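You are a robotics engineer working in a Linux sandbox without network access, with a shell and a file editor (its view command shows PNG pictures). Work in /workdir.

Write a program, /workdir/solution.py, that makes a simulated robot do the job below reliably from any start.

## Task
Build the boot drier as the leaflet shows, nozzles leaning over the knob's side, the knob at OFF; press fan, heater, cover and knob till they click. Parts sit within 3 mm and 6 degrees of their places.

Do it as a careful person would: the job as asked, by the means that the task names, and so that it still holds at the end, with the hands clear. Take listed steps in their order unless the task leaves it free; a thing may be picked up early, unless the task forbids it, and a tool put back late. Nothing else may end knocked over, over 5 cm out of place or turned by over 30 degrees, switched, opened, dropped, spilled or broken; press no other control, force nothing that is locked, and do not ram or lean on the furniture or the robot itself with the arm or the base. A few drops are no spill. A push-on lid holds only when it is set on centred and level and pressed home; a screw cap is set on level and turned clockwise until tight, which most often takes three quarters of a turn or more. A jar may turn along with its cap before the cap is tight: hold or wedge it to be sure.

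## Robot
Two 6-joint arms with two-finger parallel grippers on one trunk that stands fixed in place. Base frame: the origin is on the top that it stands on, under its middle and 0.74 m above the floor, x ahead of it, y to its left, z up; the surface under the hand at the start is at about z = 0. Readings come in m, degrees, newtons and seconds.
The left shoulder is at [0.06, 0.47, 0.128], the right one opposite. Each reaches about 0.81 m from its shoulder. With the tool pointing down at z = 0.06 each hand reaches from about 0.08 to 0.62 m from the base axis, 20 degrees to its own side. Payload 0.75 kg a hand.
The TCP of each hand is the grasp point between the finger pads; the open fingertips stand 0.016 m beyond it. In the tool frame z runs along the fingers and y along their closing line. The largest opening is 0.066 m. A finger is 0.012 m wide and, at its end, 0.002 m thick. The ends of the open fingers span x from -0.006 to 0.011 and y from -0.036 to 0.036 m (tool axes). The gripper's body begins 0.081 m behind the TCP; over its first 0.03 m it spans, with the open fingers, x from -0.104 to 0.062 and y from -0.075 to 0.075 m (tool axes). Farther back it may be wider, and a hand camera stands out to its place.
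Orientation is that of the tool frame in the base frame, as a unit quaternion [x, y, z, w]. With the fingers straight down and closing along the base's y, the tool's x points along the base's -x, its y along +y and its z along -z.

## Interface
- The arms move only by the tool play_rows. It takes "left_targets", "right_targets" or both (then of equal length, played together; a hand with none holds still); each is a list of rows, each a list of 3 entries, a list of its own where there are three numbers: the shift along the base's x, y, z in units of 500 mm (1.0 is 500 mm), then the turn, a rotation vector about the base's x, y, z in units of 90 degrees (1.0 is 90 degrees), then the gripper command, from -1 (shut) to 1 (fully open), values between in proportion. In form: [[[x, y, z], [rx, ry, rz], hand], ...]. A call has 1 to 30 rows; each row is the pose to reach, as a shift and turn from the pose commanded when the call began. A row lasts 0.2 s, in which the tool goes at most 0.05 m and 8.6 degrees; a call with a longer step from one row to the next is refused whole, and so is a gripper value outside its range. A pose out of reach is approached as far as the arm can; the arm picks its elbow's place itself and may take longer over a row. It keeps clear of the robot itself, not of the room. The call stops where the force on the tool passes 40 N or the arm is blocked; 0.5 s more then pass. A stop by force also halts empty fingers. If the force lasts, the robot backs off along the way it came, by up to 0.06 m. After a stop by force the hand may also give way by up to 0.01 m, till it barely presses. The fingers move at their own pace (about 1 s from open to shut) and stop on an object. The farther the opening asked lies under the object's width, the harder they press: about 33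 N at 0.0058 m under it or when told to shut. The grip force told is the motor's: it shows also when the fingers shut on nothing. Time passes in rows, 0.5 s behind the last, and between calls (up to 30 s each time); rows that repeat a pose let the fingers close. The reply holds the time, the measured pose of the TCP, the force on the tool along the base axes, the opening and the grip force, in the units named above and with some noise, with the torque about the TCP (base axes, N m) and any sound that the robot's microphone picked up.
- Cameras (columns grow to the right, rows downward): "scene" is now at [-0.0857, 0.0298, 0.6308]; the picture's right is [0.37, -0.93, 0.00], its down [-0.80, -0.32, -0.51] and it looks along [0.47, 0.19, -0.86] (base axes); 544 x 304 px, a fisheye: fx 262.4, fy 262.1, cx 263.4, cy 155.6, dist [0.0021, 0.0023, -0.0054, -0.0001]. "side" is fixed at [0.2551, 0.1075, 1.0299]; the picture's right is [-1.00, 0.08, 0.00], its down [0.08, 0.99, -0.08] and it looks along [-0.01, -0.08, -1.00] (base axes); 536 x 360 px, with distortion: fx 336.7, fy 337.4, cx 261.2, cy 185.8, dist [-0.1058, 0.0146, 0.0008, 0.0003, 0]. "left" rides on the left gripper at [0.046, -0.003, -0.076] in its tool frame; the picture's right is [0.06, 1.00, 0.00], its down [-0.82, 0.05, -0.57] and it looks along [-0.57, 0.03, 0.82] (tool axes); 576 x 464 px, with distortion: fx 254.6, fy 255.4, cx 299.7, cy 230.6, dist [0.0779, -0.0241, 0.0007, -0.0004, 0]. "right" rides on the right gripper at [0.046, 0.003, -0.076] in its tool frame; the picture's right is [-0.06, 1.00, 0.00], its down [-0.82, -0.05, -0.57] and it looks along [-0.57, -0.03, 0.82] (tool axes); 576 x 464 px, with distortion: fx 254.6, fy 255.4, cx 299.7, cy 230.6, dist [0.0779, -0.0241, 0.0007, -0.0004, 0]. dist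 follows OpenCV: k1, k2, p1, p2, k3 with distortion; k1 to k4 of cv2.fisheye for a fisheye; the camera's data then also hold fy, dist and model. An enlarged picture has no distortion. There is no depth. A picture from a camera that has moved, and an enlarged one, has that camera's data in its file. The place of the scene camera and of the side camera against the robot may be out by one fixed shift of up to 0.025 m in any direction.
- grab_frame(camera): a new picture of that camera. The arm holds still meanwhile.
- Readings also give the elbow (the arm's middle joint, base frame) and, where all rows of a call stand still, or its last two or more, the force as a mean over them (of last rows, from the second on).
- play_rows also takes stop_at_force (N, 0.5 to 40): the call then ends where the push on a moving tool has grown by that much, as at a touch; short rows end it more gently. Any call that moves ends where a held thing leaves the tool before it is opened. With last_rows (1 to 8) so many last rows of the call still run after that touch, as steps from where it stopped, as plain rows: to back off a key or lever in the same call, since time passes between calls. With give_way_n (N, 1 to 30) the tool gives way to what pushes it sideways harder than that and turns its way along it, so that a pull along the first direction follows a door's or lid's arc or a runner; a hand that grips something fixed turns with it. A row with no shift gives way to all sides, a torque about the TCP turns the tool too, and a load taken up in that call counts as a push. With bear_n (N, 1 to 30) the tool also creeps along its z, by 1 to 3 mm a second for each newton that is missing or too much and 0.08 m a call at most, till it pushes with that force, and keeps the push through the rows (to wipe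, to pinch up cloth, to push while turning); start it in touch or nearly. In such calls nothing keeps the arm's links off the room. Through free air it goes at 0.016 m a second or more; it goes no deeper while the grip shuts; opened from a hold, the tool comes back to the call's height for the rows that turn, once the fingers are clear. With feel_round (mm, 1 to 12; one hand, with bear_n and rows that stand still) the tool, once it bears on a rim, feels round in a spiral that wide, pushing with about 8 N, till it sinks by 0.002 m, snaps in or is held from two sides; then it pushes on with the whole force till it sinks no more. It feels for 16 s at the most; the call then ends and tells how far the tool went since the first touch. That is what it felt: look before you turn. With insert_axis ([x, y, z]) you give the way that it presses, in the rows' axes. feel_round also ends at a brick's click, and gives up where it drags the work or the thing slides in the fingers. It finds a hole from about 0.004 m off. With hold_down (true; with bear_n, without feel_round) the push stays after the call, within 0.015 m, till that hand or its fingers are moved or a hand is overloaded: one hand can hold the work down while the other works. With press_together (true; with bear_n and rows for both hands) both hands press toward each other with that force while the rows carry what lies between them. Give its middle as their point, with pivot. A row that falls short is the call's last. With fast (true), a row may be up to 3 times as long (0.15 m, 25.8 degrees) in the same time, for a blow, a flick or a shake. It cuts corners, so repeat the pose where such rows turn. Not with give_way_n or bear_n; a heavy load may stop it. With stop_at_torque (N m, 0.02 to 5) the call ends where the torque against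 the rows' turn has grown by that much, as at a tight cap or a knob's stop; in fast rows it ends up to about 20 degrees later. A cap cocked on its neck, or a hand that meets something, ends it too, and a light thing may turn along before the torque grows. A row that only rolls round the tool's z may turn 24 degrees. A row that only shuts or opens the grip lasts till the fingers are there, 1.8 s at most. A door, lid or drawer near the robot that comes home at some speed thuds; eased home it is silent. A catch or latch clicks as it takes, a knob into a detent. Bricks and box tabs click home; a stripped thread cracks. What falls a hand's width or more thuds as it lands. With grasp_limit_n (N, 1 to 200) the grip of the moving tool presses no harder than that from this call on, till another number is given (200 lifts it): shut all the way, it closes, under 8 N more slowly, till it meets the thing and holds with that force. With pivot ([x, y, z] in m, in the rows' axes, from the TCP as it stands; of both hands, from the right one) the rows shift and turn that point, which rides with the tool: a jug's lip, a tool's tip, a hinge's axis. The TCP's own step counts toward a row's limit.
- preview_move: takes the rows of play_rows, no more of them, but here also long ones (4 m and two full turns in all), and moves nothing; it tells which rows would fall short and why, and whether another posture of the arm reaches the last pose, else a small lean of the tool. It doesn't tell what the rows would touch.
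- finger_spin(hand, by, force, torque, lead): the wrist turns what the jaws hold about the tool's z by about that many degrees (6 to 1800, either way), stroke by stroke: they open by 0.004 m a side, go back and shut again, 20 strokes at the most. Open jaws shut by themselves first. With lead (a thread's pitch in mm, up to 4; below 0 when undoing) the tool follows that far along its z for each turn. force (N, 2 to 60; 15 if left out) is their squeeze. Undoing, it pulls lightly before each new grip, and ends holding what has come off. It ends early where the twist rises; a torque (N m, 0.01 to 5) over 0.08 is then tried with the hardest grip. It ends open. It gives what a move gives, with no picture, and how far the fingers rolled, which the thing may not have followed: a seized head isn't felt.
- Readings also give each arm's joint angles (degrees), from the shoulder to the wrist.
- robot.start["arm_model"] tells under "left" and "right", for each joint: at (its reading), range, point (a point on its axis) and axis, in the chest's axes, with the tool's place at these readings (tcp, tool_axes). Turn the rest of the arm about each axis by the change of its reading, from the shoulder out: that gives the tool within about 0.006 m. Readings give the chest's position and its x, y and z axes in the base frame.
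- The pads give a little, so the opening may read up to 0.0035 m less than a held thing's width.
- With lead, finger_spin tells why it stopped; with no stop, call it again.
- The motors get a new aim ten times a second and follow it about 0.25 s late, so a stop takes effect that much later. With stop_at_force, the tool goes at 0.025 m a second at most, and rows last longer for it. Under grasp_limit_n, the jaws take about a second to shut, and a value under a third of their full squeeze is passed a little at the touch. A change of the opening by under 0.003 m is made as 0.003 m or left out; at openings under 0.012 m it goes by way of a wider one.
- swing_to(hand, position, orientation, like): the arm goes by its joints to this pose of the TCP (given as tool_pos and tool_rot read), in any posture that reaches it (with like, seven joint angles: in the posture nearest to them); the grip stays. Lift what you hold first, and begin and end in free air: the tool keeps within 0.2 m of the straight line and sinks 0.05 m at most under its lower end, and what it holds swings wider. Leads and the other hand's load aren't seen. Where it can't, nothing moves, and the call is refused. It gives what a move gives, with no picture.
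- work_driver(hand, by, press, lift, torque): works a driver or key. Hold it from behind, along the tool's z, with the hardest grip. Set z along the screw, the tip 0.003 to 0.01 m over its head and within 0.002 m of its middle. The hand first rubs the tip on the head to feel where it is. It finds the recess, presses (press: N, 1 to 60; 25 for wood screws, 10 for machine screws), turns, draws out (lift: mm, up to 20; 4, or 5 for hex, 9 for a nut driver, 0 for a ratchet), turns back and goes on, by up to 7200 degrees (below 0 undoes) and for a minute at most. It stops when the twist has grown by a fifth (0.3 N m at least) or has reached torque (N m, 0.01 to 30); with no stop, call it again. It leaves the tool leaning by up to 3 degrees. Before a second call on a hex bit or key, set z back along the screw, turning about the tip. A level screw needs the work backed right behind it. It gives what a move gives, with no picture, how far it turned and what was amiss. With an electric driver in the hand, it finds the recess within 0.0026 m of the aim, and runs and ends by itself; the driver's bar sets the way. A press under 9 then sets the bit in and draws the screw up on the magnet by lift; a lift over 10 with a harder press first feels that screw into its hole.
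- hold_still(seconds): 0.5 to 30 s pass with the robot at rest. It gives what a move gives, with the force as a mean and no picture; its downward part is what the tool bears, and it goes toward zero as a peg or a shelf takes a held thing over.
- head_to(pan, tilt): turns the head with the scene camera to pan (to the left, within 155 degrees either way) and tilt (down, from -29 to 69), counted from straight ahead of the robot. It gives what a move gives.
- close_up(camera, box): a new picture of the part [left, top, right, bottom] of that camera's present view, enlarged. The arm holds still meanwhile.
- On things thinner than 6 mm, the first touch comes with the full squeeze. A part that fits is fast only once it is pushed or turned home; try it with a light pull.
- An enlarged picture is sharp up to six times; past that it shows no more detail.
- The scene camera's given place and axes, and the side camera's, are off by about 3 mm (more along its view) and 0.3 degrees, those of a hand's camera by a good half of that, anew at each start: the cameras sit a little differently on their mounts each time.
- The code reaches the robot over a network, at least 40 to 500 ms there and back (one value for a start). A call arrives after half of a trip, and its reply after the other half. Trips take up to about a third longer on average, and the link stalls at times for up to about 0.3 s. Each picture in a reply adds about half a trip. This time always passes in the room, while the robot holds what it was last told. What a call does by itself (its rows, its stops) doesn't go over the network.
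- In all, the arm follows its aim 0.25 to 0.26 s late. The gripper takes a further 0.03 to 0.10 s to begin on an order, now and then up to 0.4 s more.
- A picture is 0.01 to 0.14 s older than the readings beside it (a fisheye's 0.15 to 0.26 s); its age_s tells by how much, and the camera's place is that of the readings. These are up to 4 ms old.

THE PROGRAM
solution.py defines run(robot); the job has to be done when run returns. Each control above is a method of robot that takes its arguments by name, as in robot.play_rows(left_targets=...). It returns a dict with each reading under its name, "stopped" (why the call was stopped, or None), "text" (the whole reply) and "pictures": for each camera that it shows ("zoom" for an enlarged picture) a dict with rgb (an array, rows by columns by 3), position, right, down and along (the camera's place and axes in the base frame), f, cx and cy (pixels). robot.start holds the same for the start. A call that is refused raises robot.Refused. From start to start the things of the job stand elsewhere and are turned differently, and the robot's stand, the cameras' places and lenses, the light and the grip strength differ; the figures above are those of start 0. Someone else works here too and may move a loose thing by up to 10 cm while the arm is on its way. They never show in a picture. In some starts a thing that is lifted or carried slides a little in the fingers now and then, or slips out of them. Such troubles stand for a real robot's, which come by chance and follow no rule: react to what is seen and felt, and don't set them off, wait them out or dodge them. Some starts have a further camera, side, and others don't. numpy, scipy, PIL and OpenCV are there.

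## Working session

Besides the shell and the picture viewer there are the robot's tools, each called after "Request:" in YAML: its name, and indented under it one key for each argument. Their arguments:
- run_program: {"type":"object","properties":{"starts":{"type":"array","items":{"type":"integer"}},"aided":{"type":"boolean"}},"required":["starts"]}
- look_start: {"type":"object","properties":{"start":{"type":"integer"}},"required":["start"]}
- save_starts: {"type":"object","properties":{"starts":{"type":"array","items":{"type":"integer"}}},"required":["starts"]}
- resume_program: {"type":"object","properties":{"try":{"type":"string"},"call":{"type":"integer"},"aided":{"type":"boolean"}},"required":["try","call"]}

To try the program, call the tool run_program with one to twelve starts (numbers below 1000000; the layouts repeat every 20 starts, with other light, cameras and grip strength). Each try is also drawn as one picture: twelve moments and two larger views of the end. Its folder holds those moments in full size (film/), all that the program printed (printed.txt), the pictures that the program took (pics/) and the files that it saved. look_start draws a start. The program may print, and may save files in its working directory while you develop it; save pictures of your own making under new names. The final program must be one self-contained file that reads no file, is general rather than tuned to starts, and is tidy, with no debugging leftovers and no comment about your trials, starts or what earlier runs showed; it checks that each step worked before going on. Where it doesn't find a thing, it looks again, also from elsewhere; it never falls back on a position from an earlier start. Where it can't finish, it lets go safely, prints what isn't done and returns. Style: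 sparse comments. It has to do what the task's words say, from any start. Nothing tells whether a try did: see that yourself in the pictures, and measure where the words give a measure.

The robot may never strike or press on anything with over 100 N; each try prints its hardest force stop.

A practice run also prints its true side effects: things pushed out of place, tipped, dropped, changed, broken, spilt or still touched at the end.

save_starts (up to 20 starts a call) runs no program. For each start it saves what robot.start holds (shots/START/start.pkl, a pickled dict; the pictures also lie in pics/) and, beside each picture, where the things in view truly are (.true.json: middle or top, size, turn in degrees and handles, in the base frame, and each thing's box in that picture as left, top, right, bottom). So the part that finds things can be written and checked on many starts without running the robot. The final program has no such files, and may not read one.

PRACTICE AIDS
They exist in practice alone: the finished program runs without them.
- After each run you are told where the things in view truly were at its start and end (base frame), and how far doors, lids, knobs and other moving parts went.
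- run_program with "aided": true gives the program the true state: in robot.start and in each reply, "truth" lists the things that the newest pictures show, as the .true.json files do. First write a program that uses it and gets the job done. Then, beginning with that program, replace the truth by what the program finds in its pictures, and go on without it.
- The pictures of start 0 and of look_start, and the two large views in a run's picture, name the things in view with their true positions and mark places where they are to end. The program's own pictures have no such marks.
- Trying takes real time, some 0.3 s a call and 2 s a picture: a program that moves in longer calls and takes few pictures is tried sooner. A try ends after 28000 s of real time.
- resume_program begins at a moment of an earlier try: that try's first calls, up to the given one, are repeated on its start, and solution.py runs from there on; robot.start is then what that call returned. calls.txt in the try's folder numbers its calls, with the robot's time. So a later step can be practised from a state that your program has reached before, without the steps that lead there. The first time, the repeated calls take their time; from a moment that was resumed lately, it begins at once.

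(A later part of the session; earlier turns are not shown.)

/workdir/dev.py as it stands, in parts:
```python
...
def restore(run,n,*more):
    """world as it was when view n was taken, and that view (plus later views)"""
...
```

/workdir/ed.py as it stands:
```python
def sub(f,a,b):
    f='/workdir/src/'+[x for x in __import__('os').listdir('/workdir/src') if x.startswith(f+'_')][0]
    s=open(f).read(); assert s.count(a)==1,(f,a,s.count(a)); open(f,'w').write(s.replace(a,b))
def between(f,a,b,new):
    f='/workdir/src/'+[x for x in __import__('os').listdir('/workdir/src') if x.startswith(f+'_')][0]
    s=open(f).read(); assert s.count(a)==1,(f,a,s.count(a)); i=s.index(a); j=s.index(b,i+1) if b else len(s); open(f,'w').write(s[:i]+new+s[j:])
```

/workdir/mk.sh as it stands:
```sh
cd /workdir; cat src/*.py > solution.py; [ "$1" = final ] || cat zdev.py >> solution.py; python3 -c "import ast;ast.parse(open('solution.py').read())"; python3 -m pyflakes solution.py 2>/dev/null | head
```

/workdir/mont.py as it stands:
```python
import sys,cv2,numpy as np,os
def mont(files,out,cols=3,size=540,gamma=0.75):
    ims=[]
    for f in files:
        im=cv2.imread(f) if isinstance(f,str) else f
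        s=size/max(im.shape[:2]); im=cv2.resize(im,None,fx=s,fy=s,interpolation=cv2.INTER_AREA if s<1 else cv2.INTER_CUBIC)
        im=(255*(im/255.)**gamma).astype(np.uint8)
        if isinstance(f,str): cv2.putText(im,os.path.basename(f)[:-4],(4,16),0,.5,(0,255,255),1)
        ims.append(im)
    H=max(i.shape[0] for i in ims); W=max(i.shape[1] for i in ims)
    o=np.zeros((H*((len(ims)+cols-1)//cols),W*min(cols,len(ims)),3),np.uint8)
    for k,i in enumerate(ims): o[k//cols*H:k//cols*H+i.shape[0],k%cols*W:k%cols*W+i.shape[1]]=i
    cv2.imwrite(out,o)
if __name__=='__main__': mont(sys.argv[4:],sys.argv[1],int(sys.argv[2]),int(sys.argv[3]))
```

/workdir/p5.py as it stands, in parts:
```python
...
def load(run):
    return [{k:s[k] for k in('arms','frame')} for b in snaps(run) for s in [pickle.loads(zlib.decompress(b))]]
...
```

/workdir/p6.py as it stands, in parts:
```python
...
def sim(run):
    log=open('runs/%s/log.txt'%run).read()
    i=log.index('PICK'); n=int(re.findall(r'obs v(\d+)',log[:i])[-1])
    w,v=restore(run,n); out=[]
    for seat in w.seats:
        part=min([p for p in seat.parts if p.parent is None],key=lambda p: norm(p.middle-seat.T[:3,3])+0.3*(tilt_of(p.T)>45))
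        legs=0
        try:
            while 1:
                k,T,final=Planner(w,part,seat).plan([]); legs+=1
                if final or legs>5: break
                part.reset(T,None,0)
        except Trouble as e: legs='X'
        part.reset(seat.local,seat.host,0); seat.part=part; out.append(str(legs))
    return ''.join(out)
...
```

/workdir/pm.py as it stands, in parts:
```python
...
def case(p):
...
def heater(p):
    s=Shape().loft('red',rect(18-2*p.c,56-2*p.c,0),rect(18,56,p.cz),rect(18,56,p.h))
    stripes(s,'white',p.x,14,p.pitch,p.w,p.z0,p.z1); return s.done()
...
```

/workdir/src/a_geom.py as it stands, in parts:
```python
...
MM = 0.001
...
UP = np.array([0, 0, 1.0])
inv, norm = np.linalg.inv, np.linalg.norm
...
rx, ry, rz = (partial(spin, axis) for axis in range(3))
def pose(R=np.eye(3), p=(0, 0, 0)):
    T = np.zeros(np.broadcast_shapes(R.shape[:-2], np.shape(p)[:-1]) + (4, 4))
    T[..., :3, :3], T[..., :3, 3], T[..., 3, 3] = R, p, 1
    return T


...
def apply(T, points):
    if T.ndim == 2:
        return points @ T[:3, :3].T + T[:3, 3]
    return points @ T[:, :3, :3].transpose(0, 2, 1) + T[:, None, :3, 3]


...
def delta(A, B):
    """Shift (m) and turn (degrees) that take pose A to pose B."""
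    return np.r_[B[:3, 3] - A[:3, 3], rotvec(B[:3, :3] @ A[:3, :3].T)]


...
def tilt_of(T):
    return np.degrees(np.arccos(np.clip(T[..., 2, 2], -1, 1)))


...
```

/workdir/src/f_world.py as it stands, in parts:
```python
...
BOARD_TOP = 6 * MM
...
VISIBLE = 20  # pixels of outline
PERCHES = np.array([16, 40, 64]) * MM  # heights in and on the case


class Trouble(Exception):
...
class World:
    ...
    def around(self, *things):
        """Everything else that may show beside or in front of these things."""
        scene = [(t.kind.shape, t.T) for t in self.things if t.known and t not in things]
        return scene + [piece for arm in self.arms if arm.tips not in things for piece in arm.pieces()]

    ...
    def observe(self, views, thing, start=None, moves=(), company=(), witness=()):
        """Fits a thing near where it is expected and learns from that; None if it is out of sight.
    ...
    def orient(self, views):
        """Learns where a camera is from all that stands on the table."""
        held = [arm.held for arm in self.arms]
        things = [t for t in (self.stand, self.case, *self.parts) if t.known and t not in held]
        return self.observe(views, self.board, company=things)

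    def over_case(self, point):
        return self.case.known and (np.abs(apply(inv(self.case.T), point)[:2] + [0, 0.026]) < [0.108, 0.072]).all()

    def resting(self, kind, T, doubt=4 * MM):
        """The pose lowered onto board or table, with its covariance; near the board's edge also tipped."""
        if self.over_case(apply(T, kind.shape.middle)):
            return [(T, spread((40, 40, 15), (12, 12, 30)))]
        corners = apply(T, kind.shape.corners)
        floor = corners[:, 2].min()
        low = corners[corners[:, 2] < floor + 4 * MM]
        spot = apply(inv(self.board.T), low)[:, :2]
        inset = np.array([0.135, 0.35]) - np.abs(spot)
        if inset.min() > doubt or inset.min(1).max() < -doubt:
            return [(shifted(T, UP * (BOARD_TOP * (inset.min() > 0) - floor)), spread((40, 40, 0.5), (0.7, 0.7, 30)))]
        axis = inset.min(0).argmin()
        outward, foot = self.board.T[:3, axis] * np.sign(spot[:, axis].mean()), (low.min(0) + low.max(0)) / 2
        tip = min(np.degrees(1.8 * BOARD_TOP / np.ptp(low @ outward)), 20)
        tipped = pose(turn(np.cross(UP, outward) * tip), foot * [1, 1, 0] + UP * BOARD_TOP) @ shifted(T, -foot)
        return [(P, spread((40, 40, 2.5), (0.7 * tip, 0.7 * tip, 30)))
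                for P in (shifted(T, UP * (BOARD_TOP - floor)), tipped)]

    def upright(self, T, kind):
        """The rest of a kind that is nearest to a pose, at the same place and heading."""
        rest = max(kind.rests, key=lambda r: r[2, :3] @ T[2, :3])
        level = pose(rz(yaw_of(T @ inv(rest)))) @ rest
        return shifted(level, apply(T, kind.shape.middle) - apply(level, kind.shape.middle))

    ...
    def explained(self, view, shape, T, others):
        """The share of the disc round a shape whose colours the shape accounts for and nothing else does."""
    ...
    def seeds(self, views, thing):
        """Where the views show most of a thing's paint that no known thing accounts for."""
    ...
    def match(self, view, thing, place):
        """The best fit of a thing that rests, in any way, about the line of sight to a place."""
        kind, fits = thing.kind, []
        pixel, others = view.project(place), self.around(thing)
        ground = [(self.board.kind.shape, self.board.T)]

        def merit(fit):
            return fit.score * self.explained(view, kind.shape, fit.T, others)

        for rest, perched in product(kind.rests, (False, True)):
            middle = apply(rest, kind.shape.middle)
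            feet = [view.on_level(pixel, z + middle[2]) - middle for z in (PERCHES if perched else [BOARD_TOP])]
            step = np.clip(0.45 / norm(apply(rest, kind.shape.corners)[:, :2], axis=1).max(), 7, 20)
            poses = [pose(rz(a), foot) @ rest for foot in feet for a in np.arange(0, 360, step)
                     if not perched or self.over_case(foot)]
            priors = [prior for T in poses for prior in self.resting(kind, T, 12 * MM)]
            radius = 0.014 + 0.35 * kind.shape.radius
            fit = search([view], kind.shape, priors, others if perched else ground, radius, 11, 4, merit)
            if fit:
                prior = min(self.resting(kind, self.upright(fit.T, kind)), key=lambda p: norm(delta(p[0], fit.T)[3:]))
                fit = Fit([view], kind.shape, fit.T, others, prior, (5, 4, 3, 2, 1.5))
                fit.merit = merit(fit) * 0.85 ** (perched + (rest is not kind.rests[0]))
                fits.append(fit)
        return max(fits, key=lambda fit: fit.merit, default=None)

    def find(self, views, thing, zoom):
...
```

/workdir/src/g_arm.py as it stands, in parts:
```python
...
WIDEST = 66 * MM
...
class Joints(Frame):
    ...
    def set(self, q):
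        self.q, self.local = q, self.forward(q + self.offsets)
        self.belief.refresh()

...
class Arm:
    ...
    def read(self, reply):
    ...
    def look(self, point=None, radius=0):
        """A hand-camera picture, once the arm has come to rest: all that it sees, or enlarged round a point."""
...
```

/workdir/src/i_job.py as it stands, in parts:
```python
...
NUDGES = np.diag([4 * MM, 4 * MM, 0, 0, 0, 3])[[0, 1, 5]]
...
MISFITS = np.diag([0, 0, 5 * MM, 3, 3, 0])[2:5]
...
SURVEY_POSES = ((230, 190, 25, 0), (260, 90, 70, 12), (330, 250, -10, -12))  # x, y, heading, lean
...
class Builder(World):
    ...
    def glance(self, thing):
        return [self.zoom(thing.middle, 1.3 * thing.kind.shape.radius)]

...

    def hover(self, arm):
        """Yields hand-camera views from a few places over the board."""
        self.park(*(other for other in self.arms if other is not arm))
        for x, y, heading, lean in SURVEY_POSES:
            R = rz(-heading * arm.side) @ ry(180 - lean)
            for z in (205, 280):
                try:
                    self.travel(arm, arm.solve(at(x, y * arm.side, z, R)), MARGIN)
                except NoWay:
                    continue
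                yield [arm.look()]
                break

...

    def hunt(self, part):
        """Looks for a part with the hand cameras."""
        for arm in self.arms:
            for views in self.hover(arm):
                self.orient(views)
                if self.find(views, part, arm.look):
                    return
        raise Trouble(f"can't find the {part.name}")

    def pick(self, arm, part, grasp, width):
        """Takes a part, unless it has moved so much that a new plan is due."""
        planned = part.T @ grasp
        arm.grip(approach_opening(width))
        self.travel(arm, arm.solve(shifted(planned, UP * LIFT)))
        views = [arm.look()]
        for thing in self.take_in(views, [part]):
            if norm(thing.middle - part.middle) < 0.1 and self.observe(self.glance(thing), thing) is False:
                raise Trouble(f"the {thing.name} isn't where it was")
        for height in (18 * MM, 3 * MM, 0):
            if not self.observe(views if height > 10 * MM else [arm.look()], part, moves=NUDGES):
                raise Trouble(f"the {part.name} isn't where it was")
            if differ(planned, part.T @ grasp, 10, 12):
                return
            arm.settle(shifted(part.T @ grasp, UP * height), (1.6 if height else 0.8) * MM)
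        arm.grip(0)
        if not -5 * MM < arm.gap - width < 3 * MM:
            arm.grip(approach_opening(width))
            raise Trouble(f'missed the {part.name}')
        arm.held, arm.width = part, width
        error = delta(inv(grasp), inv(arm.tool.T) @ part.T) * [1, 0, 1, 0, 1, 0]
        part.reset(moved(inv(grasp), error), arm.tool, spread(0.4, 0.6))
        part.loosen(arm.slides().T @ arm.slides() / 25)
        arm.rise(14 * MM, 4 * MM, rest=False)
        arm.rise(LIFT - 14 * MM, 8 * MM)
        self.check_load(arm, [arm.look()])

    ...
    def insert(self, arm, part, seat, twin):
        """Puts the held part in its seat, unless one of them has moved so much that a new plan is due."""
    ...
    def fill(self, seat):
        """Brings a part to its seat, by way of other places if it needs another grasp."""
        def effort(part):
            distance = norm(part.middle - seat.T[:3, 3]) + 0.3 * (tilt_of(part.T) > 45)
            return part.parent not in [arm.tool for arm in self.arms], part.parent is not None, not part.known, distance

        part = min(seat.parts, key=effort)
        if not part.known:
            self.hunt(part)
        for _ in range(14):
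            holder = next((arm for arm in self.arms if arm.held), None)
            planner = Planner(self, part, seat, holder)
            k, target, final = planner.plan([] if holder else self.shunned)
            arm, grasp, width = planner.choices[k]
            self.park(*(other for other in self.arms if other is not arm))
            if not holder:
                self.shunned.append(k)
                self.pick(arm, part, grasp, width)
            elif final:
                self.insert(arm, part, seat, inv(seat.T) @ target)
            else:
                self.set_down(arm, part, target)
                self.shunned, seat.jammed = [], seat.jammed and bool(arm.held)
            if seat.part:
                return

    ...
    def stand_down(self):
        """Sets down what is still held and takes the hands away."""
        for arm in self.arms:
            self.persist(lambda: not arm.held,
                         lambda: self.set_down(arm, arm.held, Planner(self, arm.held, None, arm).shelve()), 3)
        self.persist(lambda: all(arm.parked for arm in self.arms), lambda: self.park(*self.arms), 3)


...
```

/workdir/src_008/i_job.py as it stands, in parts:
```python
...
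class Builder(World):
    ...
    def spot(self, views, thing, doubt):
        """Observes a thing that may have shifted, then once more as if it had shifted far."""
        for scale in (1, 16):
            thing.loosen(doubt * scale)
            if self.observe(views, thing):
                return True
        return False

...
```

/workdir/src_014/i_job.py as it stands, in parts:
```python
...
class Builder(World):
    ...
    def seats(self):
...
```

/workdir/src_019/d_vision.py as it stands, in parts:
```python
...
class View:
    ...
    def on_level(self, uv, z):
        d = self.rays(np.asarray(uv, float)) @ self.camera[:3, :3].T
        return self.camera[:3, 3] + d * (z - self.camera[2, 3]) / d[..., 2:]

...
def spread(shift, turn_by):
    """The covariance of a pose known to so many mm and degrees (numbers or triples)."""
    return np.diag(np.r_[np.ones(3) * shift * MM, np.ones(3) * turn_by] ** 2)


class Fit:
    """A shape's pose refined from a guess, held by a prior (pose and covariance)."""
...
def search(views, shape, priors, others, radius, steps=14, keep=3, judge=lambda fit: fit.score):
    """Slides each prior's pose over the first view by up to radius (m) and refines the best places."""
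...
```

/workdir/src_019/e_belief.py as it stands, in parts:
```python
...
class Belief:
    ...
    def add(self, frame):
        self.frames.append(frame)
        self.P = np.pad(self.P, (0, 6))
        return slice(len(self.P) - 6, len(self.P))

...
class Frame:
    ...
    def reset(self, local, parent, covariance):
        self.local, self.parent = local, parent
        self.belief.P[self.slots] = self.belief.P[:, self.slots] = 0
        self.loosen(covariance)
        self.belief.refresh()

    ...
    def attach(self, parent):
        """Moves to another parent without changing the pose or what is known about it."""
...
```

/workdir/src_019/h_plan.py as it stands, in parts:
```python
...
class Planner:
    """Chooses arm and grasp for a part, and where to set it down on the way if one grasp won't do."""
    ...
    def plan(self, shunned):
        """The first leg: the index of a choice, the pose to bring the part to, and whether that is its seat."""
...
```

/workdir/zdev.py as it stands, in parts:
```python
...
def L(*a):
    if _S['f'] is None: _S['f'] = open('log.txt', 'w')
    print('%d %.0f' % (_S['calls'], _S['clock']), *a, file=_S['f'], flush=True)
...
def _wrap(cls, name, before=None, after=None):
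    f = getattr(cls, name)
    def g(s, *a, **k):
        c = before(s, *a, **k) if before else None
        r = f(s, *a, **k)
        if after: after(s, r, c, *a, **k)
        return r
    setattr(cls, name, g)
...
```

View /workdir/v/m.png

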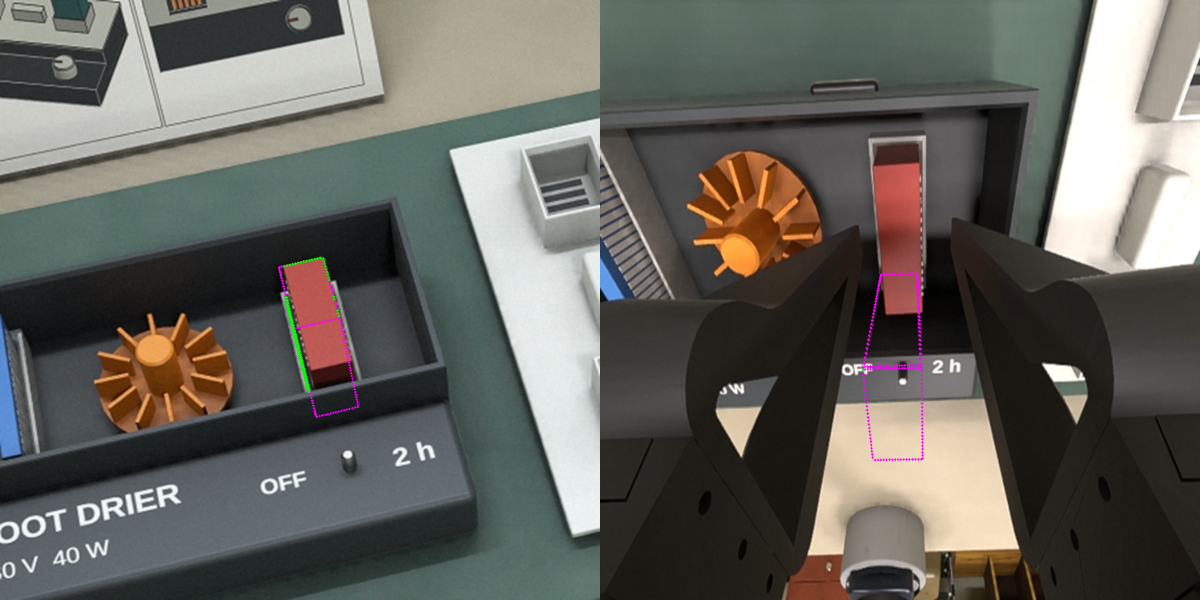

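```bash
cd /workdir && cat > f2.py <<'EOF'
exec(open('dev.py').read())
w,*vs=restore('020_start49',124,117,118,126,127,128)
w.heater.known=False
v=vs[3]; place=w.seeds(vs[:2],w.heater)[0]
F=[]; 
oi=Fit.__init__
def ini(s,*a,**k):
    oi(s,*a,**k); F.append((s,a[2],a[5]))
Fit.__init__=ini
w.match(v,w.heater,place)
sh=w.heater.kind.shape; oth=w.around(w.heater)
for f,T0,win in F:
    print('F' if hasattr(f,'merit') else ' ',apply(T0,sh.middle)*1e3,'->',apply(f.T,sh.middle)*1e3,'%.0f'%tilt_of(f.T),'%.2f %.3f'%(f.score,w.explained(v,sh,f.T,oth)),f.seen)
T=w.seats[2].T; f=Fit([v],sh,T,oth,(T,spread(5,5)),(5,4,3,2,1.5)); print(apply(f.T,sh.middle)*1e3,f.score,w.explained(v,sh,f.T,oth))
EOF
python3 f2.py
```

```text
  [358.86 -36.26  17.57] -> [359.13 -34.81  35.25] 19 0.22 0.155 316
  [358.87 -36.26  17.57] -> [351.47 -35.43  31.66] 3 0.22 0.184 262
  [346.24 -35.36  11.03] -> [343.92 -37.79  26.59] 5 0.45 0.154 437
  [346.84 -33.09  11.04] -> [343.92 -37.79  26.6 ] 5 0.44 0.154 437
F [343.92 -37.79  26.59] -> [328.29 -37.35  40.8 ] 4 0.39 0.087 339
  [339.09 -33.97  53.75] -> [316.98 -33.81  77.46] 5 0.42 0.102 525
  [356.3  -34.74  29.75] -> [336.97 -34.67  50.98] 4 0.32 0.163 340
  [319.29 -34.94  76.66] -> [300.42 -33.53  99.69] 8 0.46 0.087 557
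  [351.72 -35.94  27.58] -> [341.14 -34.55  45.5 ] 5 0.29 0.163 349
F [336.97 -34.67  50.98] -> [315.45 -33.79  79.52] 6 0.46 0.101 539
  [371.13 -43.13  14.29] -> [368.75 -44.2   15.91] 88 0.11 0.017 319
  [372.09 -31.29  13.24] -> [368.74 -30.24  15.78] 90 0.15 0.028 341
  [371.13 -43.13  14.29] -> [367.17 -43.47  18.29] 85 0.09 -0.008 340
  [355.88 -19.8    3.5 ] -> [350.51 -16.01  13.15] 91 0.08 -0.098 320
F [368.74 -30.24  15.78] -> [366.96 -30.14  16.19] 88 0.09 0.027 413
  [331.09 -27.19  71.25] -> [330.62 -27.62  67.85] 89 0.14 -0.017 368
  [363.96 -42.81  24.3 ] -> [360.16 -42.72  27.18] 85 0.10 0.011 261
  [362.91 -30.45  22.15] -> [361.53 -29.71  25.63] 89 0.11 0.031 324
  [330.95 -44.07  73.37] -> [335.35 -42.2   67.12] 94 0.15 -0.036 371
F [361.53 -29.71  25.63] -> [361.29 -29.72  25.97] 90 0.12 0.031 651
  [358.82 -36.26  17.55] -> [346.31 -34.9   44.97] 173 0.25 0.169 494
  [358.83 -36.26  17.55] -> [345.5  -34.93  45.09] 174 0.25 0.170 485
  [348.17 -35.88  12.08] -> [330.58 -36.15  48.59] 174 0.29 0.122 268
  [347.61 -38.15  12.09] -> [331.25 -34.99  47.69] 174 0.23 0.127 472
F [345.5  -34.93  45.09] -> [314.07 -33.93  81.96] 174 0.47 0.102 584
  [356.27 -34.73  29.73] -> [332.37 -34.11  57.35] 174 0.32 0.157 476
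  [336.46 -35.71  52.64] -> [313.98 -33.92  82.08] 174 0.47 0.101 294
  [319.25 -34.94  76.64] -> [300.36 -33.58 100.28] 172 0.53 0.087 312
  [353.68 -36.47  28.64] -> [330.22 -34.56  60.55] 176 0.44 0.128 455
F [330.22 -34.56  60.55] -> [302.31 -33.59  97.67] 172 0.53 0.089 614
  [356.94 -37.5   31.81] -> [356.71 -37.41  31.87] 97 0.61 0.151 566
  [340.26 -35.53  23.07] -> [326.41 -37.1   46.08] 86 0.28 0.125 201
  [357.56 -35.23  31.82] -> [358.2  -34.4   29.75] 97 0.25 0.128 565
  [357.55 -35.22  31.82] -> [337.29 -34.17  58.47] 78 0.28 0.137 281
F [356.71 -37.41  31.87] -> [346.54 -36.72  40.06] 84 0.27 0.167 477
  [333.22 -35.22  33.14] -> [324.43 -37.05  49.5 ] 85 0.45 0.125 128
  [305.28 -33.    84.34] -> [285.88 -33.72 109.85] 82 0.27 0.046 219
  [348.39 -34.38  40.74] -> [332.66 -34.05  59.04] 87 0.55 0.139 547
  [315.92 -34.45  57.09] -> [319.02 -36.76  53.79] 89 0.29 0.090 178
F [332.66 -34.05  59.04] -> [320.66 -33.87  74.42] 85 0.55 0.115 540
[348.31 -35.64  35.84] 0.3252158020447938 0.16926351
```

```bash
cd /workdir && cat > f2.py <<'EOF'
exec(open('dev.py').read())
for n in (131,144,157,170,183,196):
    w,v=restore('020_start49',n)
    if v.frame is w.eye: print(n,'head'); continue
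    w.orient([v]); w.heater.known=False
    t=time.time(); S=w.seeds([v],w.heater)
    F=[]; 
    oi=Fit.__init__
    def ini(s,*a,**k):
        oi(s,*a,**k); F.append((s,a[2],a[5]))
    Fit.__init__=ini
    w.match(v,w.heater,S[0]); Fit.__init__=oi
    sh=w.heater.kind.shape; oth=w.around(w.heater)
    print(n,np.array(S)*1e3,time.time()-t)
    for f,T0,win in sorted([x for x in F if hasattr(x[0],'merit')],key=lambda x:-x[0].merit)[:3]:
        print('   ',apply(T0,sh.middle)*1e3,'->',apply(f.T,sh.middle)*1e3,'%.0f'%tilt_of(f.T),'%.2f %.3f'%(f.score,w.explained(v,sh,f.T,oth)),f.seen)
EOF
python3 f2.py
```

```text
131 [[351.89 -34.62  23.  ]
 [ -7.    81.57  23.  ]] 29.197649240493774
    [347.8  -35.92  37.6 ] -> [349.71 -36.77  39.8 ] 4 0.46 0.204 133
    [349.03 -36.15  38.79] -> [348.94 -36.13  38.65] 2 0.44 0.219 132
    [347.86 -36.03  38.02] -> [350.15 -36.72  41.05] 176 0.37 0.196 240
144 [[337.33 -36.09  23.  ]
 [332.43  19.47  23.  ]
 [380.46  37.05  23.  ]] 4.386629104614258
    [348.3  -34.44  34.58] -> [347.63 -34.26  37.15] 6 0.56 0.254 151
    [347.75 -36.95  37.03] -> [347.8  -36.93  36.95] 4 0.57 0.257 139
    [347.55 -34.43  38.77] -> [346.04 -34.78  39.96] 175 0.54 0.240 257
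157 [[348.52 -34.99  23.  ]
 [369.07  20.56  23.  ]] 3.6924545764923096
    [348.72 -36.04  38.87] -> [349.29 -36.71  39.42] 4 0.48 0.220 132
    [349.26 -36.73  39.33] -> [349.29 -36.71  39.41] 4 0.48 0.220 132
    [348.76 -36.66  39.26] -> [350.22 -35.87  41.73] 174 0.36 0.210 258
170 [[354.25 -34.12  23.  ]
 [ -6.01  75.    23.  ]
 [335.44   9.64  23.  ]] 4.151272296905518
    [348.19 -35.4   41.04] -> [349.53 -35.73  38.86] 2 0.45 0.210 129
    [349.39 -35.76  38.68] -> [349.34 -35.76  38.62] 2 0.46 0.212 129
    [348.35 -35.71  42.  ] -> [350.28 -35.55  40.24] 176 0.35 0.199 228
183 [[338.34 -36.53  23.  ]
 [337.68  17.75  23.  ]] 4.50178074836731
    [348.15 -35.17  36.42] -> [346.2  -35.69  39.8 ] 3 0.59 0.241 133
    [346.14 -35.72  39.89] -> [346.19 -35.7   39.81] 3 0.57 0.241 133
    [347.86 -35.72  38.11] -> [345.99 -35.89  40.86] 174 0.47 0.234 265
196 [[337.24 -35.06  23.  ]
 [338.    19.31  23.  ]] 4.327416896820068
    [347.76 -36.63  35.53] -> [347.03 -36.6   37.75] 3 0.52 0.240 138
    [346.11 -36.67  38.57] -> [346.15 -36.69  38.52] 4 0.52 0.234 139
    [347.   -34.24  39.99] -> [345.73 -34.56  40.39] 174 0.47 0.228 253
```

```bash
cd /workdir && cat > /tmp/e4.py <<'EOF'
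import sys; sys.path.insert(0,'/workdir')
from ed import *
sub('f','''        if self.over_case(apply(T, kind.shape.middle)):
            return [(T, spread((40, 40, 15), (12, 12, 30)))]
''','')
sub('f',"PERCHES = np.array([16, 40, 64]) * MM  # heights in and on the case\n","PERCHES = np.array([16, 40, 64]) * MM  # heights in and on the case\nPERCHED = spread((40, 40, 15), (12, 12, 30))\n")
sub('f','''        """The best fit of a thing that rests, in any way, about the line of sight to a place."""
''','''        """The best fit of a thing that rests, in any way, about the line of sight to a place.

        Only a hand camera is near enough to tell the height of what has fallen onto the case."""
''')
between('f',"""        for rest, perched in product(""","""        return max(fits, key=lambda fit: fit.merit, default=None)""","""        for rest, perched in product(kind.rests, {False, view.frame is not self.eye}):
            middle = apply(rest, kind.shape.middle)
            feet = [view.on_level(pixel, z + middle[2]) - middle for z in (PERCHES if perched else [BOARD_TOP])]
            step = np.clip(0.45 / norm(apply(rest, kind.shape.corners)[:, :2], axis=1).max(), 7, 20)
            poses = [pose(rz(a), foot) @ rest for foot in feet for a in np.arange(0, 360, step)]
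            if perched:
                priors = [(T, PERCHED) for T in poses if self.over_case(T, kind)]
            else:
                priors = [prior for T in poses for prior in self.resting(kind, T, 12 * MM)]
            radius = 0.014 + 0.35 * kind.shape.radius
            fit = search([view], kind.shape, priors, others if perched else ground, radius, 11, 4, merit)
            if fit and self.over_case(fit.T, kind) == perched:
                priors = [(fit.T, PERCHED)] if perched else self.resting(kind, self.upright(fit.T, kind))
                prior = min(priors, key=lambda p: norm(delta(p[0], fit.T)[3:]))
                fit = Fit([view], kind.shape, fit.T, others, prior, (5, 4, 3, 2, 1.5))
                fit.merit = merit(fit) * (1 if rest is kind.rests[0] else 0.85)
                fits.append(fit)
""")
between('f',"    def over_case(","    def resting(","""    def over_case(self, T, kind):
        place = apply(inv(self.case.T) @ T, kind.shape.middle) - self.case.kind.shape.middle
        return self.case.known and (np.abs(place[:2]) < [0.108, 0.072]).all()

""")
between('i',"    def hunt(","    def pick(",'''    def hunt(self, part, seat):
        """Looks whether a lost part has fallen into its seat, else searches with the hand cameras."""
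        part.reset(seat.T, None, spread((1, 1, 3), 2))
        views = self.glance(part)
        if self.observe(views, part, moves=MISFITS):
            part.known = self.explained(views[0], part.kind.shape, part.T, self.around(part)) > 0.05
        for arm in self.arms * (not part.known):
            for views in self.hover(arm, sorted(SURVEY_POSES, key=lambda spot: spot[1])):
                self.orient(views)
                if self.find(views, part, arm.look):
                    return
        if not part.known:
            raise Trouble(f"can't find the {part.name}")

''')
sub('i',"def hover(self, arm):","def hover(self, arm, spots=SURVEY_POSES):")
sub('i',"for x, y, heading, lean in SURVEY_POSES:","for x, y, heading, lean in spots:")
sub('i',"self.hunt(part)","self.hunt(part, seat)")
sub('i',"""            if not self.observe(views if height > 10 * MM else [arm.look()], part, moves=NUDGES):
                raise Trouble(f"the {part.name} isn't where it was")
""","""            if not self.observe(views if height > 10 * MM else [arm.look()], part, moves=NUDGES):
                if height > 10 * MM and self.find(views, part, arm.look):
                    return
                part.known = True
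                raise Trouble(f"the {part.name} isn't where it was")
""")
EOF
python3 /tmp/e4.py; cat >> zdev.py <<'EOF'
# ---- deliberate drops, aided tries only
def _truth(tag):
    for t in _S['truth'] or []:
        if _S.get('dropped') and _S['dropped'] in t['name']: L('   TRUE', tag, t['name'], {k: v for k, v in t.items() if k not in ('name', 'box', 'size', 'handles')})
_play = Arm.play
def _drop_play(s, commands):
    d = _S.get('drop')
    if d and s.held and s.held is d[0] and s.opening == 0:
        d[1] -= 1
        if d[1] < 0 and (len(commands) > 3):
            _S['drop'] = None; _S['dropped'] = s.held.name
            n = int(_S['rng'].integers(2, len(commands)))
            _play(s, commands[:n]); L('DROP', s.held.name, s.held.middle * 1e3, 'tilt %.0f' % tilt_of(s.held.T))
            _S.setdefault('sum', []).append('D')
            s.opening = min(s.width + 0.012, WIDEST); _play(s, [s.sent] * 4); s.opening = 0; _play(s, [s.sent] * 6)
            raise Trouble('dev drop')
    _play(s, commands)
Arm.play = _drop_play
def _arm_drop(s, arm, p, g, w):
    if 'truth' not in s.robot.start: return
    rng = _S.setdefault('rng', np.random.default_rng(int(abs(s.robot.start['left_tool_pos'][0] * 1e4 + s.robot.start['right_tool_pos'][1] * 1e6))))
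    seen = _S.setdefault('once', set())
    if p not in seen:
        seen.add(p); _S['drop'] = [p, int(rng.choice([1, 2, 2, 2, 3]))] if rng.random() < (0.35 if p.name in ('tube', 'nozzle') else 0.7) else None
    _truth('pick')
_wrap(Builder, 'pick', _arm_drop)
_persist = Builder.persist
def _pers(s, done, step, tries=12):
    if 'truth' not in s.robot.start or tries != 12: return _persist(s, done, step, tries)
    if step.args[0] in _S.setdefault('gaveup', []) or step.args[0].host is None: return True
    if not _persist(s, done, step, 5):
        _truth('gave up'); L('GAVE UP'); _S['gaveup'].append(step.args[0]); _S.setdefault('sum', []).append('X' + step.args[0].parts[0].name[:3])
        with suppress(Trouble): s.stand_down()
    return True
Builder.persist = _pers
_wrap(Builder, 'hunt', lambda s, p, seat: L('HUNT', p.name), lambda s, r, c, p, seat: L('HUNTED', p.middle * 1e3, 'tilt %.0f' % tilt_of(p.T)))
EOF
bash mk.sh; python3 - <<'EOF'
import json
t=json.load(open('/workdir/shots/0/pics/000_scene.true.json'))['things'][1]; print(t)
EOF
cat > p7.py <<'EOF'
exec(open('dev.py').read())
import re
def sim(run):
    log=open('runs/%s/log.txt'%run).read()
    i=log.index('PICK'); n=int(re.findall(r'obs v(\d+)',log[:i])[-1]); out=[]
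    w,v=restore(run,n)
    for si,ri in ((0,1),(1,1),(8,1),(8,2)):
        seat=w.seats[si]; part=seat.parts[0]; T0=part.T
        part.reset(pose(rz(37),(0.15,0.12,0.0))@part.kind.rests[ri],None,0); legs=0; t=time.time()
        try:
            while 1:
                k,T,final=Planner(w,part,seat).plan([]); legs+=1
                if final or legs>5: break
                part.reset(T,None,0)
        except Trouble as e: legs='X'
        part.reset(T0,None,0); out.append('%s%d:%s(%.0fs)'%(part.name,ri,legs,time.time()-t))
    return out
for run in sys.argv[1:]: print(run,*sim(run),flush=True)
EOF
timeout 500 python3 p7.py 020_start42 020_start46 020_start51
```

```text
{'name': 'air filter', 'centre': [0.41, 0.19, 0.024], 'size': [0.008, 0.072, 0.035], 'yaw': -90.0, 'tilt': 0, 'foot_top_z': [0.006, 0.041], 'box': [274, 94, 284, 117]}
020_start42 filter1:2(1s) fan1:3(30s) knob1:4(5s) knob2:3(3s)
020_start46 filter1:2(1s) fan1:2(13s) knob1:3(4s) knob2:3(4s)
020_start51 filter1:X(1s) fan1:X(16s) knob1:X(2s) knob2:X(2s)
```

```bash
cd /workdir && cat > /tmp/e5.py <<'EOF'
import sys; sys.path.insert(0,'/workdir')
from ed import *
sub('i',"""        part.reset(seat.T, None, spread((1, 1, 3), 2))
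""","""        part.reset(seat.local, seat.host, spread((1, 1, 3), 2))
        part.attach(None)
""")
EOF
python3 /tmp/e5.py; bash mk.sh
```

```text
(no output)
```

Request:
run_program:
  starts: [2,3,6,10,12,15,17,19]
  aided: true

```text
start 2: the program ran to its end; ended at 1419 s after 1021 calls; force stops 0; side effects: none; picture: runs/021_start2/film.png
truly, at the start (base frame, m): drier case middle [0.287, 0.061, 0.034], turned 171.0 degrees; air filter middle [0.41, 0.19, 0.024], turned -90.0 degrees; air tube middle [0.438, -0.265, 0.061], turned -80.0 degrees; toe nozzle middle [0.428, 0.335, 0.04], turned -108.0 degrees; air tube middle [0.341, -0.256, 0.061], turned -46.0 degrees; toe nozzle middle [0.194, -0.275, 0.039], turned 167.0 degrees; fan wheel middle [0.255, 0.212, 0.021], turned 28.0 degrees; heater block middle [0.423, 0.252, 0.015], turned 175.0 degrees; drier cover middle [0.34, -0.165, 0.022], turned 0.0 degrees; timer knob middle [0.23, 0.332, 0.015], turned 45.0 degrees; drier kit board middle [0.34, 0.025, 0.008], turned -90.0 degrees; drier leaflet middle [0.6, 0.069, 0.133], turned -92.0 degrees
truly, at the end (base frame, m): drier case middle [0.287, 0.061, 0.034], turned 171.0 degrees; air filter middle [0.354, 0.026, 0.036], turned -9.0 degrees; air tube middle [0.438, -0.265, 0.061], turned -80.0 degrees; toe nozzle middle [0.428, 0.335, 0.04], turned -108.0 degrees; air tube middle [0.341, -0.256, 0.061], turned -46.0 degrees; toe nozzle middle [0.194, -0.275, 0.038], turned 167.0 degrees; fan wheel middle [0.291, 0.036, 0.039], turned -69.0 degrees; heater block middle [0.222, 0.047, 0.035], turned 171.0 degrees; drier cover middle [0.321, -0.045, 0.066], turned 105.0 degrees; timer knob middle [0.235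, 0.116, 0.049], turned 172.0 degrees
Trouble: dev drop
Trouble: dev drop
Trouble: dev drop
Trouble: the cover isn't where it was
Trouble: no way to hold the cover
Trouble: no way to hold the cover
Trouble: the cover isn't where it was
Trouble: no way to hold the knob
Not done: cover, tube, tube, nozzle, nozzle
fil D fan? + fan D hea D Xcov kno calls 1021 pics 538 sim 1410 real 1739

start 3: the program ran to its end; ended at 2365 s after 1281 calls; force stops 0; side effects: bd knob on the floor; picture: runs/021_start3/film.png
truly, at the start (base frame, m): drier case middle [0.313, 0.077, 0.034], turned -178.0 degrees; air filter middle [0.41, 0.19, 0.024], turned -90.0 degrees; air tube middle [0.274, -0.281, 0.061], turned 111.0 degrees; toe nozzle middle [0.413, 0.329, 0.04], turned 95.0 degrees; air tube middle [0.45, -0.27, 0.061], turned 120.0 degrees; toe nozzle middle [0.19, -0.274, 0.038], turned 157.0 degrees; fan wheel middle [0.248, 0.221, 0.021], turned 116.0 degrees; heater block middle [0.41, 0.25, 0.023], turned -90.0 degrees; drier cover middle [0.34, -0.165, 0.022], turned 0.0 degrees; timer knob middle [0.325, 0.286, 0.015], turned 118.0 degrees; drier kit board middle [0.34, 0.025, 0.008], turned -90.0 degrees; drier leaflet middle [0.6, 0.073, 0.133], turned -90.0 degrees
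truly, at the end (base frame, m): drier case middle [0.313, 0.073, 0.034], turned -180.0 degrees; air filter middle [0.385, 0.049, 0.036], turned 0.0 degrees; air tube middle [0.253, 0.048, 0.12], turned -180.0 degrees; toe nozzle middle [0.374, 0.058, 0.189], turned -180.0 degrees; air tube middle [0.373, 0.048, 0.12], turned -180.0 degrees; toe nozzle middle [0.348, 0.175, 0.039], turned 170.0 degrees; fan wheel middle [0.321, 0.048, 0.039], turned -29.0 degrees; heater block middle [0.251, 0.048, 0.035], turned 180.0 degrees; drier cover middle [0.313, 0.048, 0.071], turned -180.0 degrees; timer knob middle [-0.07, 1.71, -0.725], turned -100.0 degrees
Trouble: dev drop
Trouble: dev drop
Trouble: the tube isn't where it was
Trouble: dev drop
Trouble: the left arm doesn't get there
Trouble: the left arm doesn't get there
Trouble: the nozzle isn't where it was
Trouble: the nozzle isn't where it was
Trouble: can't find the case
Trouble: can't find the case
Trouble: can't find the case
Trouble: can't find the case
Trouble: dev drop
Trouble: can't find the case
Trouble: can't find the case
Trouble: can't find the case
Trouble: can't find the case
Not done: nozzle, nozzle, knob
fil fan D hea cov D tub tub D noz? Xnoz Xnoz D Xkno calls 1281 pics 582 sim 2354 real 2558

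start 6: the program ran to its end; ended at 1452 s after 1004 calls; force stops 0; side effects: none; picture: runs/021_start6/film.png
truly, at the start (base frame, m): drier case middle [0.32, 0.025, 0.034], turned -90.0 degrees; air filter middle [0.41, 0.19, 0.024], turned -90.0 degrees; air tube middle [0.43, -0.28, 0.061], turned -90.0 degrees; toe nozzle middle [0.295, 0.327, 0.04], turned -89.0 degrees; air tube middle [0.367, -0.266, 0.061], turned 123.0 degrees; toe nozzle middle [0.224, -0.26, 0.04], turned 32.0 degrees; fan wheel middle [0.273, 0.191, 0.021], turned -24.0 degrees; heater block middle [0.426, 0.248, 0.015], turned -176.0 degrees; drier cover middle [0.38, -0.155, 0.022], turned 5.0 degrees; timer knob middle [0.22, 0.27, 0.015], turned -65.0 degrees; drier kit board middle [0.34, 0.025, 0.008], turned -90.0 degrees; drier leaflet middle [0.615, -0.001, 0.133], turned -89.0 degrees
truly, at the end (base frame, m): drier case middle [0.32, 0.026, 0.034], turned -90.0 degrees; air filter middle [0.409, 0.16, 0.01], turned 0.0 degrees; air tube middle [0.345, -0.034, 0.12], turned -90.0 degrees; toe nozzle middle [0.334, -0.034, 0.189], turned -90.0 degrees; air tube middle [0.344, 0.086, 0.12], turned -90.0 degrees; toe nozzle middle [0.333, 0.086, 0.189], turned -90.0 degrees; fan wheel middle [0.344, 0.034, 0.039], turned -150.0 degrees; heater block middle [0.345, -0.036, 0.035], turned -90.0 degrees; drier cover middle [0.344, 0.026, 0.071], turned -90.0 degrees; timer knob middle [0.275, -0.034, 0.049], turned -91.0 degrees
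Trouble: dev drop
Trouble: no way to hold the filter
Trouble: no way to hold the filter
Trouble: no way to hold the filter
Trouble: no way to hold the filter
Trouble: dev drop
Trouble: dev drop
Trouble: dev drop
Trouble: dev drop
Trouble: no way to hold the knob
Not done: filter
D Xfil D fan hea D cov tub tub D noz noz D kno calls 1004 pics 368 sim 1447 real 1655

start 10: the program ran to its end; ended at 2174 s after 1477 calls; force stops 0; side effects: none; picture: runs/021_start10/film.png
truly, at the start (base frame, m): drier case middle [0.32, 0.025, 0.034], turned -90.0 degrees; air filter middle [0.41, 0.19, 0.024], turned -90.0 degrees; air tube middle [0.254, -0.285, 0.061], turned 5.0 degrees; toe nozzle middle [0.339, 0.326, 0.04], turned 27.0 degrees; air tube middle [0.132, -0.203, 0.014], turned -69.0 degrees; toe nozzle middle [0.164, -0.016, 0.018], turned -60.0 degrees; fan wheel middle [0.314, 0.249, 0.021], turned -179.0 degrees; heater block middle [0.41, 0.25, 0.023], turned -90.0 degrees; drier cover middle [0.34, -0.165, 0.022], turned 0.0 degrees; timer knob middle [0.223, 0.286, 0.015], turned 27.0 degrees; drier kit board middle [0.34, 0.025, 0.008], turned -90.0 degrees; drier leaflet middle [0.618, 0.048, 0.133], turned -90.0 degrees
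truly, at the end (base frame, m): drier case middle [0.335, 0.029, 0.034], turned -99.0 degrees; air filter middle [0.37, 0.096, 0.036], turned 81.0 degrees; air tube middle [0.368, 0.084, 0.121], turned -99.0 degrees; toe nozzle middle [0.358, 0.085, 0.19], turned -99.0 degrees; air tube middle [0.35, -0.035, 0.121], turned -99.0 degrees; toe nozzle middle [0.34, -0.034, 0.19], turned -99.0 degrees; fan wheel middle [0.36, 0.033, 0.039], turned -69.0 degrees; heater block middle [0.359, -0.007, 0.035], turned -98.0 degrees; drier cover middle [0.359, 0.025, 0.072], turned -99.0 degrees; timer knob middle [0.28, -0.024, 0.049], turned -100.0 degrees
Trouble: dev drop
Trouble: no way to hold the heater
Trouble: no way to hold the heater
Trouble: no way to hold the heater
Trouble: no way to hold the heater
Trouble: dev drop
Trouble: dev drop
Trouble: no way to hold the nozzle
Trouble: no way to hold the nozzle
Trouble: no way to hold the nozzle
Trouble: no way to hold the nozzle
Trouble: dev drop
Trouble: the left arm doesn't get there
Trouble: the left arm doesn't get there
Trouble: the tube isn't where it was
Trouble: the tube isn't where it was
Trouble: the left arm doesn't get there
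Trouble: stopped in row 4 (left hand): the held thing left the tool; the commanded pose is now the measured one
Trouble: no way to hold the tube
Trouble: no way to hold the tube
Trouble: no way to hold the tube
Trouble: no way to hold the tube
Trouble: no way to hold the tube
Not done: heater, tube, tube, nozzle
fil fan D Xhea D cov tub tub D Xnoz noz D kno Xtub Xtub calls 1477 pics 787 sim 2156 real 2888

start 12: the program ran to its end; ended at 1483 s after 883 calls; force stops 0; side effects: none; picture: runs/021_start12/film.png
truly, at the start (base frame, m): drier case middle [0.311, 0.043, 0.034], turned 130.0 degrees; air filter middle [0.41, 0.19, 0.024], turned -90.0 degrees; air tube middle [0.383, -0.257, 0.061], turned 81.0 degrees; toe nozzle middle [0.379, 0.326, 0.04], turned -48.0 degrees; air tube middle [0.327, -0.272, 0.061], turned 33.0 degrees; toe nozzle middle [0.253, -0.255, 0.04], turned -172.0 degrees; fan wheel middle [0.243, 0.222, 0.021], turned 97.0 degrees; heater block middle [0.344, 0.246, 0.015], turned 178.0 degrees; drier cover middle [0.34, -0.165, 0.022], turned 0.0 degrees; timer knob middle [0.199, 0.287, 0.014], turned -135.0 degrees; drier kit board middle [0.34, 0.025, 0.008], turned -90.0 degrees; drier leaflet middle [0.612, -0.037, 0.133], turned -93.0 degrees
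truly, at the end (base frame, m): drier case middle [0.309, 0.043, 0.034], turned 129.0 degrees; air filter middle [0.336, -0.028, 0.036], turned 129.0 degrees; air tube middle [0.252, 0.074, 0.12], turned -51.0 degrees; toe nozzle middle [0.26, 0.08, 0.189], turned 129.0 degrees; air tube middle [0.328, -0.019, 0.12], turned 129.0 degrees; toe nozzle middle [0.335, -0.013, 0.189], turned 129.0 degrees; fan wheel middle [0.295, 0.021, 0.039], turned -80.0 degrees; heater block middle [0.251, 0.075, 0.035], turned -51.0 degrees; drier cover middle [0.29, 0.027, 0.071], turned 129.0 degrees; timer knob middle [0.307, 0.118, 0.049], turned 128.0 degrees
Trouble: dev drop
Trouble: dev drop
Trouble: dev drop
The boot drier is built.
fil D fan hea cov D tub tub noz noz D kno calls 883 pics 290 sim 1477 real 1643

start 15: the program ran to its end; ended at 1102 s after 991 calls; force stops 0; side effects: none; picture: runs/021_start15/film.png
truly, at the start (base frame, m): drier case middle [0.244, 0.055, 0.032], turned 175.0 degrees; air filter middle [0.41, 0.19, 0.024], turned -90.0 degrees; air tube middle [0.435, -0.256, 0.061], turned -175.0 degrees; toe nozzle middle [0.405, 0.32, 0.04], turned -90.0 degrees; air tube middle [0.294, -0.268, 0.061], turned 47.0 degrees; toe nozzle middle [0.207, -0.263, 0.04], turned -28.0 degrees; fan wheel middle [0.194, 0.278, 0.019], turned -83.0 degrees; heater block middle [0.302, 0.232, 0.015], turned 178.0 degrees; drier cover middle [0.37, -0.135, 0.022], turned -164.0 degrees; timer knob middle [0.249, 0.165, 0.015], turned 6.0 degrees; drier kit board middle [0.34, 0.025, 0.008], turned -90.0 degrees; drier leaflet middle [0.613, 0.026, 0.133], turned -87.0 degrees
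truly, at the end (base frame, m): drier case middle [0.242, 0.048, 0.032], turned 173.0 degrees; air filter middle [0.27, 0.049, 0.035], turned 72.0 degrees; air tube middle [0.435, -0.255, 0.061], turned -175.0 degrees; toe nozzle middle [0.405, 0.321, 0.04], turned -90.0 degrees; air tube middle [0.294, -0.267, 0.061], turned 47.0 degrees; toe nozzle middle [0.207, -0.262, 0.04], turned -28.0 degrees; fan wheel middle [0.247, 0.022, 0.037], turned -8.0 degrees; heater block middle [0.178, 0.031, 0.033], turned 173.0 degrees; drier cover middle [0.229, 0.004, 0.076], turned 176.0 degrees; timer knob middle [0.219, 0.14, 0.015], turned 70.0 degrees
Trouble: dev drop
Trouble: no way to hold the filter
Trouble: no way to hold the filter
Trouble: no way to hold the filter
Trouble: no way to hold the filter
Trouble: dev drop
Trouble: dev drop
Trouble: can't find the case
Trouble: can't find the case
Trouble: can't find the case
Trouble: can't find the case
Trouble: dev drop
Trouble: can't find the case
Trouble: can't find the case
Trouble: can't find the case
Trouble: can't find the case
Not done: filter, cover, tube, tube, nozzle, nozzle, knob
D Xfil D fan hea D Xcov D Xkno calls 991 pics 619 sim 1093 real 1595

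start 17: the program ran to its end; ended at 2037 s after 1320 calls; force stops 0; side effects: none; picture: runs/021_start17/film.png
truly, at the start (base frame, m): drier case middle [0.311, 0.101, 0.034], turned -168.0 degrees; air filter middle [0.41, 0.24, 0.024], turned -90.0 degrees; air tube middle [0.43, -0.23, 0.061], turned -90.0 degrees; toe nozzle middle [0.376, 0.368, 0.04], turned -29.0 degrees; air tube middle [0.33, -0.199, 0.061], turned 136.0 degrees; toe nozzle middle [0.26, -0.23, 0.04], turned -90.0 degrees; fan wheel middle [0.207, 0.27, 0.021], turned -59.0 degrees; heater block middle [0.453, 0.303, 0.015], turned -10.0 degrees; drier cover middle [0.341, -0.072, 0.022], turned 171.0 degrees; timer knob middle [0.303, 0.33, 0.015], turned 172.0 degrees; drier kit board middle [0.34, 0.075, 0.008], turned -90.0 degrees; drier leaflet middle [0.612, 0.107, 0.133], turned -94.0 degrees
truly, at the end (base frame, m): drier case middle [0.311, 0.101, 0.034], turned -168.0 degrees; air filter middle [0.412, 0.26, 0.016], turned 90.0 degrees; air tube middle [0.43, -0.23, 0.061], turned -90.0 degrees; toe nozzle middle [0.376, 0.368, 0.04], turned -29.0 degrees; air tube middle [0.33, -0.199, 0.061], turned 136.0 degrees; toe nozzle middle [0.26, -0.23, 0.04], turned -90.0 degrees; fan wheel middle [0.324, 0.079, 0.039], turned 12.0 degrees; heater block middle [0.256, 0.064, 0.035], turned 13.0 degrees; drier cover middle [0.319, 0.056, 0.075], turned -171.0 degrees; timer knob middle [0.242, 0.132, 0.051], turned -168.0 degrees
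Trouble: dev drop
Trouble: can't find the filter
Trouble: can't find the filter
Trouble: can't find the filter
Trouble: can't find the filter
Trouble: dev drop
Trouble: dev drop
Trouble: can't find the case
Trouble: can't find the case
Trouble: can't find the case
Trouble: can't find the case
Trouble: dev drop
Trouble: can't find the case
Trouble: can't find the case
Trouble: can't find the case
Trouble: can't find the case
Not done: filter, cover, tube, tube, nozzle, nozzle, knob
D Xfil D fan hea D Xcov D Xkno calls 1320 pics 876 sim 2013 real 2255

start 19: the program ran to its end; ended at 1437 s after 1091 calls; force stops 0; side effects: none; picture: runs/021_start19/film.png
truly, at the start (base frame, m): drier case middle [0.265, 0.018, 0.034], turned -24.0 degrees; air filter middle [0.41, 0.19, 0.024], turned -90.0 degrees; air tube middle [0.405, -0.272, 0.061], turned -30.0 degrees; toe nozzle middle [0.428, 0.279, 0.04], turned 56.0 degrees; air tube middle [0.144, -0.259, 0.018], turned 17.0 degrees; toe nozzle middle [0.293, -0.269, 0.04], turned -33.0 degrees; fan wheel middle [0.317, 0.186, 0.021], turned -118.0 degrees; heater block middle [0.214, 0.251, 0.015], turned 177.0 degrees; drier cover middle [0.34, -0.165, 0.022], turned 0.0 degrees; timer knob middle [0.339, 0.296, 0.015], turned 18.0 degrees; drier kit board middle [0.34, 0.025, 0.008], turned -90.0 degrees; drier leaflet middle [0.607, 0.113, 0.133], turned -87.0 degrees
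truly, at the end (base frame, m): drier case middle [0.266, 0.018, 0.034], turned -24.0 degrees; air filter middle [0.263, 0.01, 0.036], turned -113.0 degrees; air tube middle [0.221, 0.065, 0.12], turned -24.0 degrees; toe nozzle middle [0.217, 0.056, 0.189], turned -24.0 degrees; air tube middle [0.33, 0.016, 0.12], turned -24.0 degrees; toe nozzle middle [0.326, 0.006, 0.189], turned -24.0 degrees; fan wheel middle [0.268, 0.044, 0.039], turned -144.0 degrees; heater block middle [0.332, 0.015, 0.035], turned 155.0 degrees; drier cover middle [0.276, 0.041, 0.071], turned -24.0 degrees; timer knob middle [0.302, -0.048, 0.049], turned -26.0 degrees
Trouble: dev drop
Trouble: no way to hold the filter
Trouble: no way to hold the filter
Trouble: no way to hold the filter
Trouble: no way to hold the filter
Trouble: dev drop
Trouble: stopped in row 7 (right hand): the held thing left the tool; the commanded pose is now the measured one
Trouble: dev drop
Trouble: dev drop
Not done: filter
D Xfil fan hea D cov tub tub D noz D noz kno calls 1091 pics 435 sim 1434 real 1720
```

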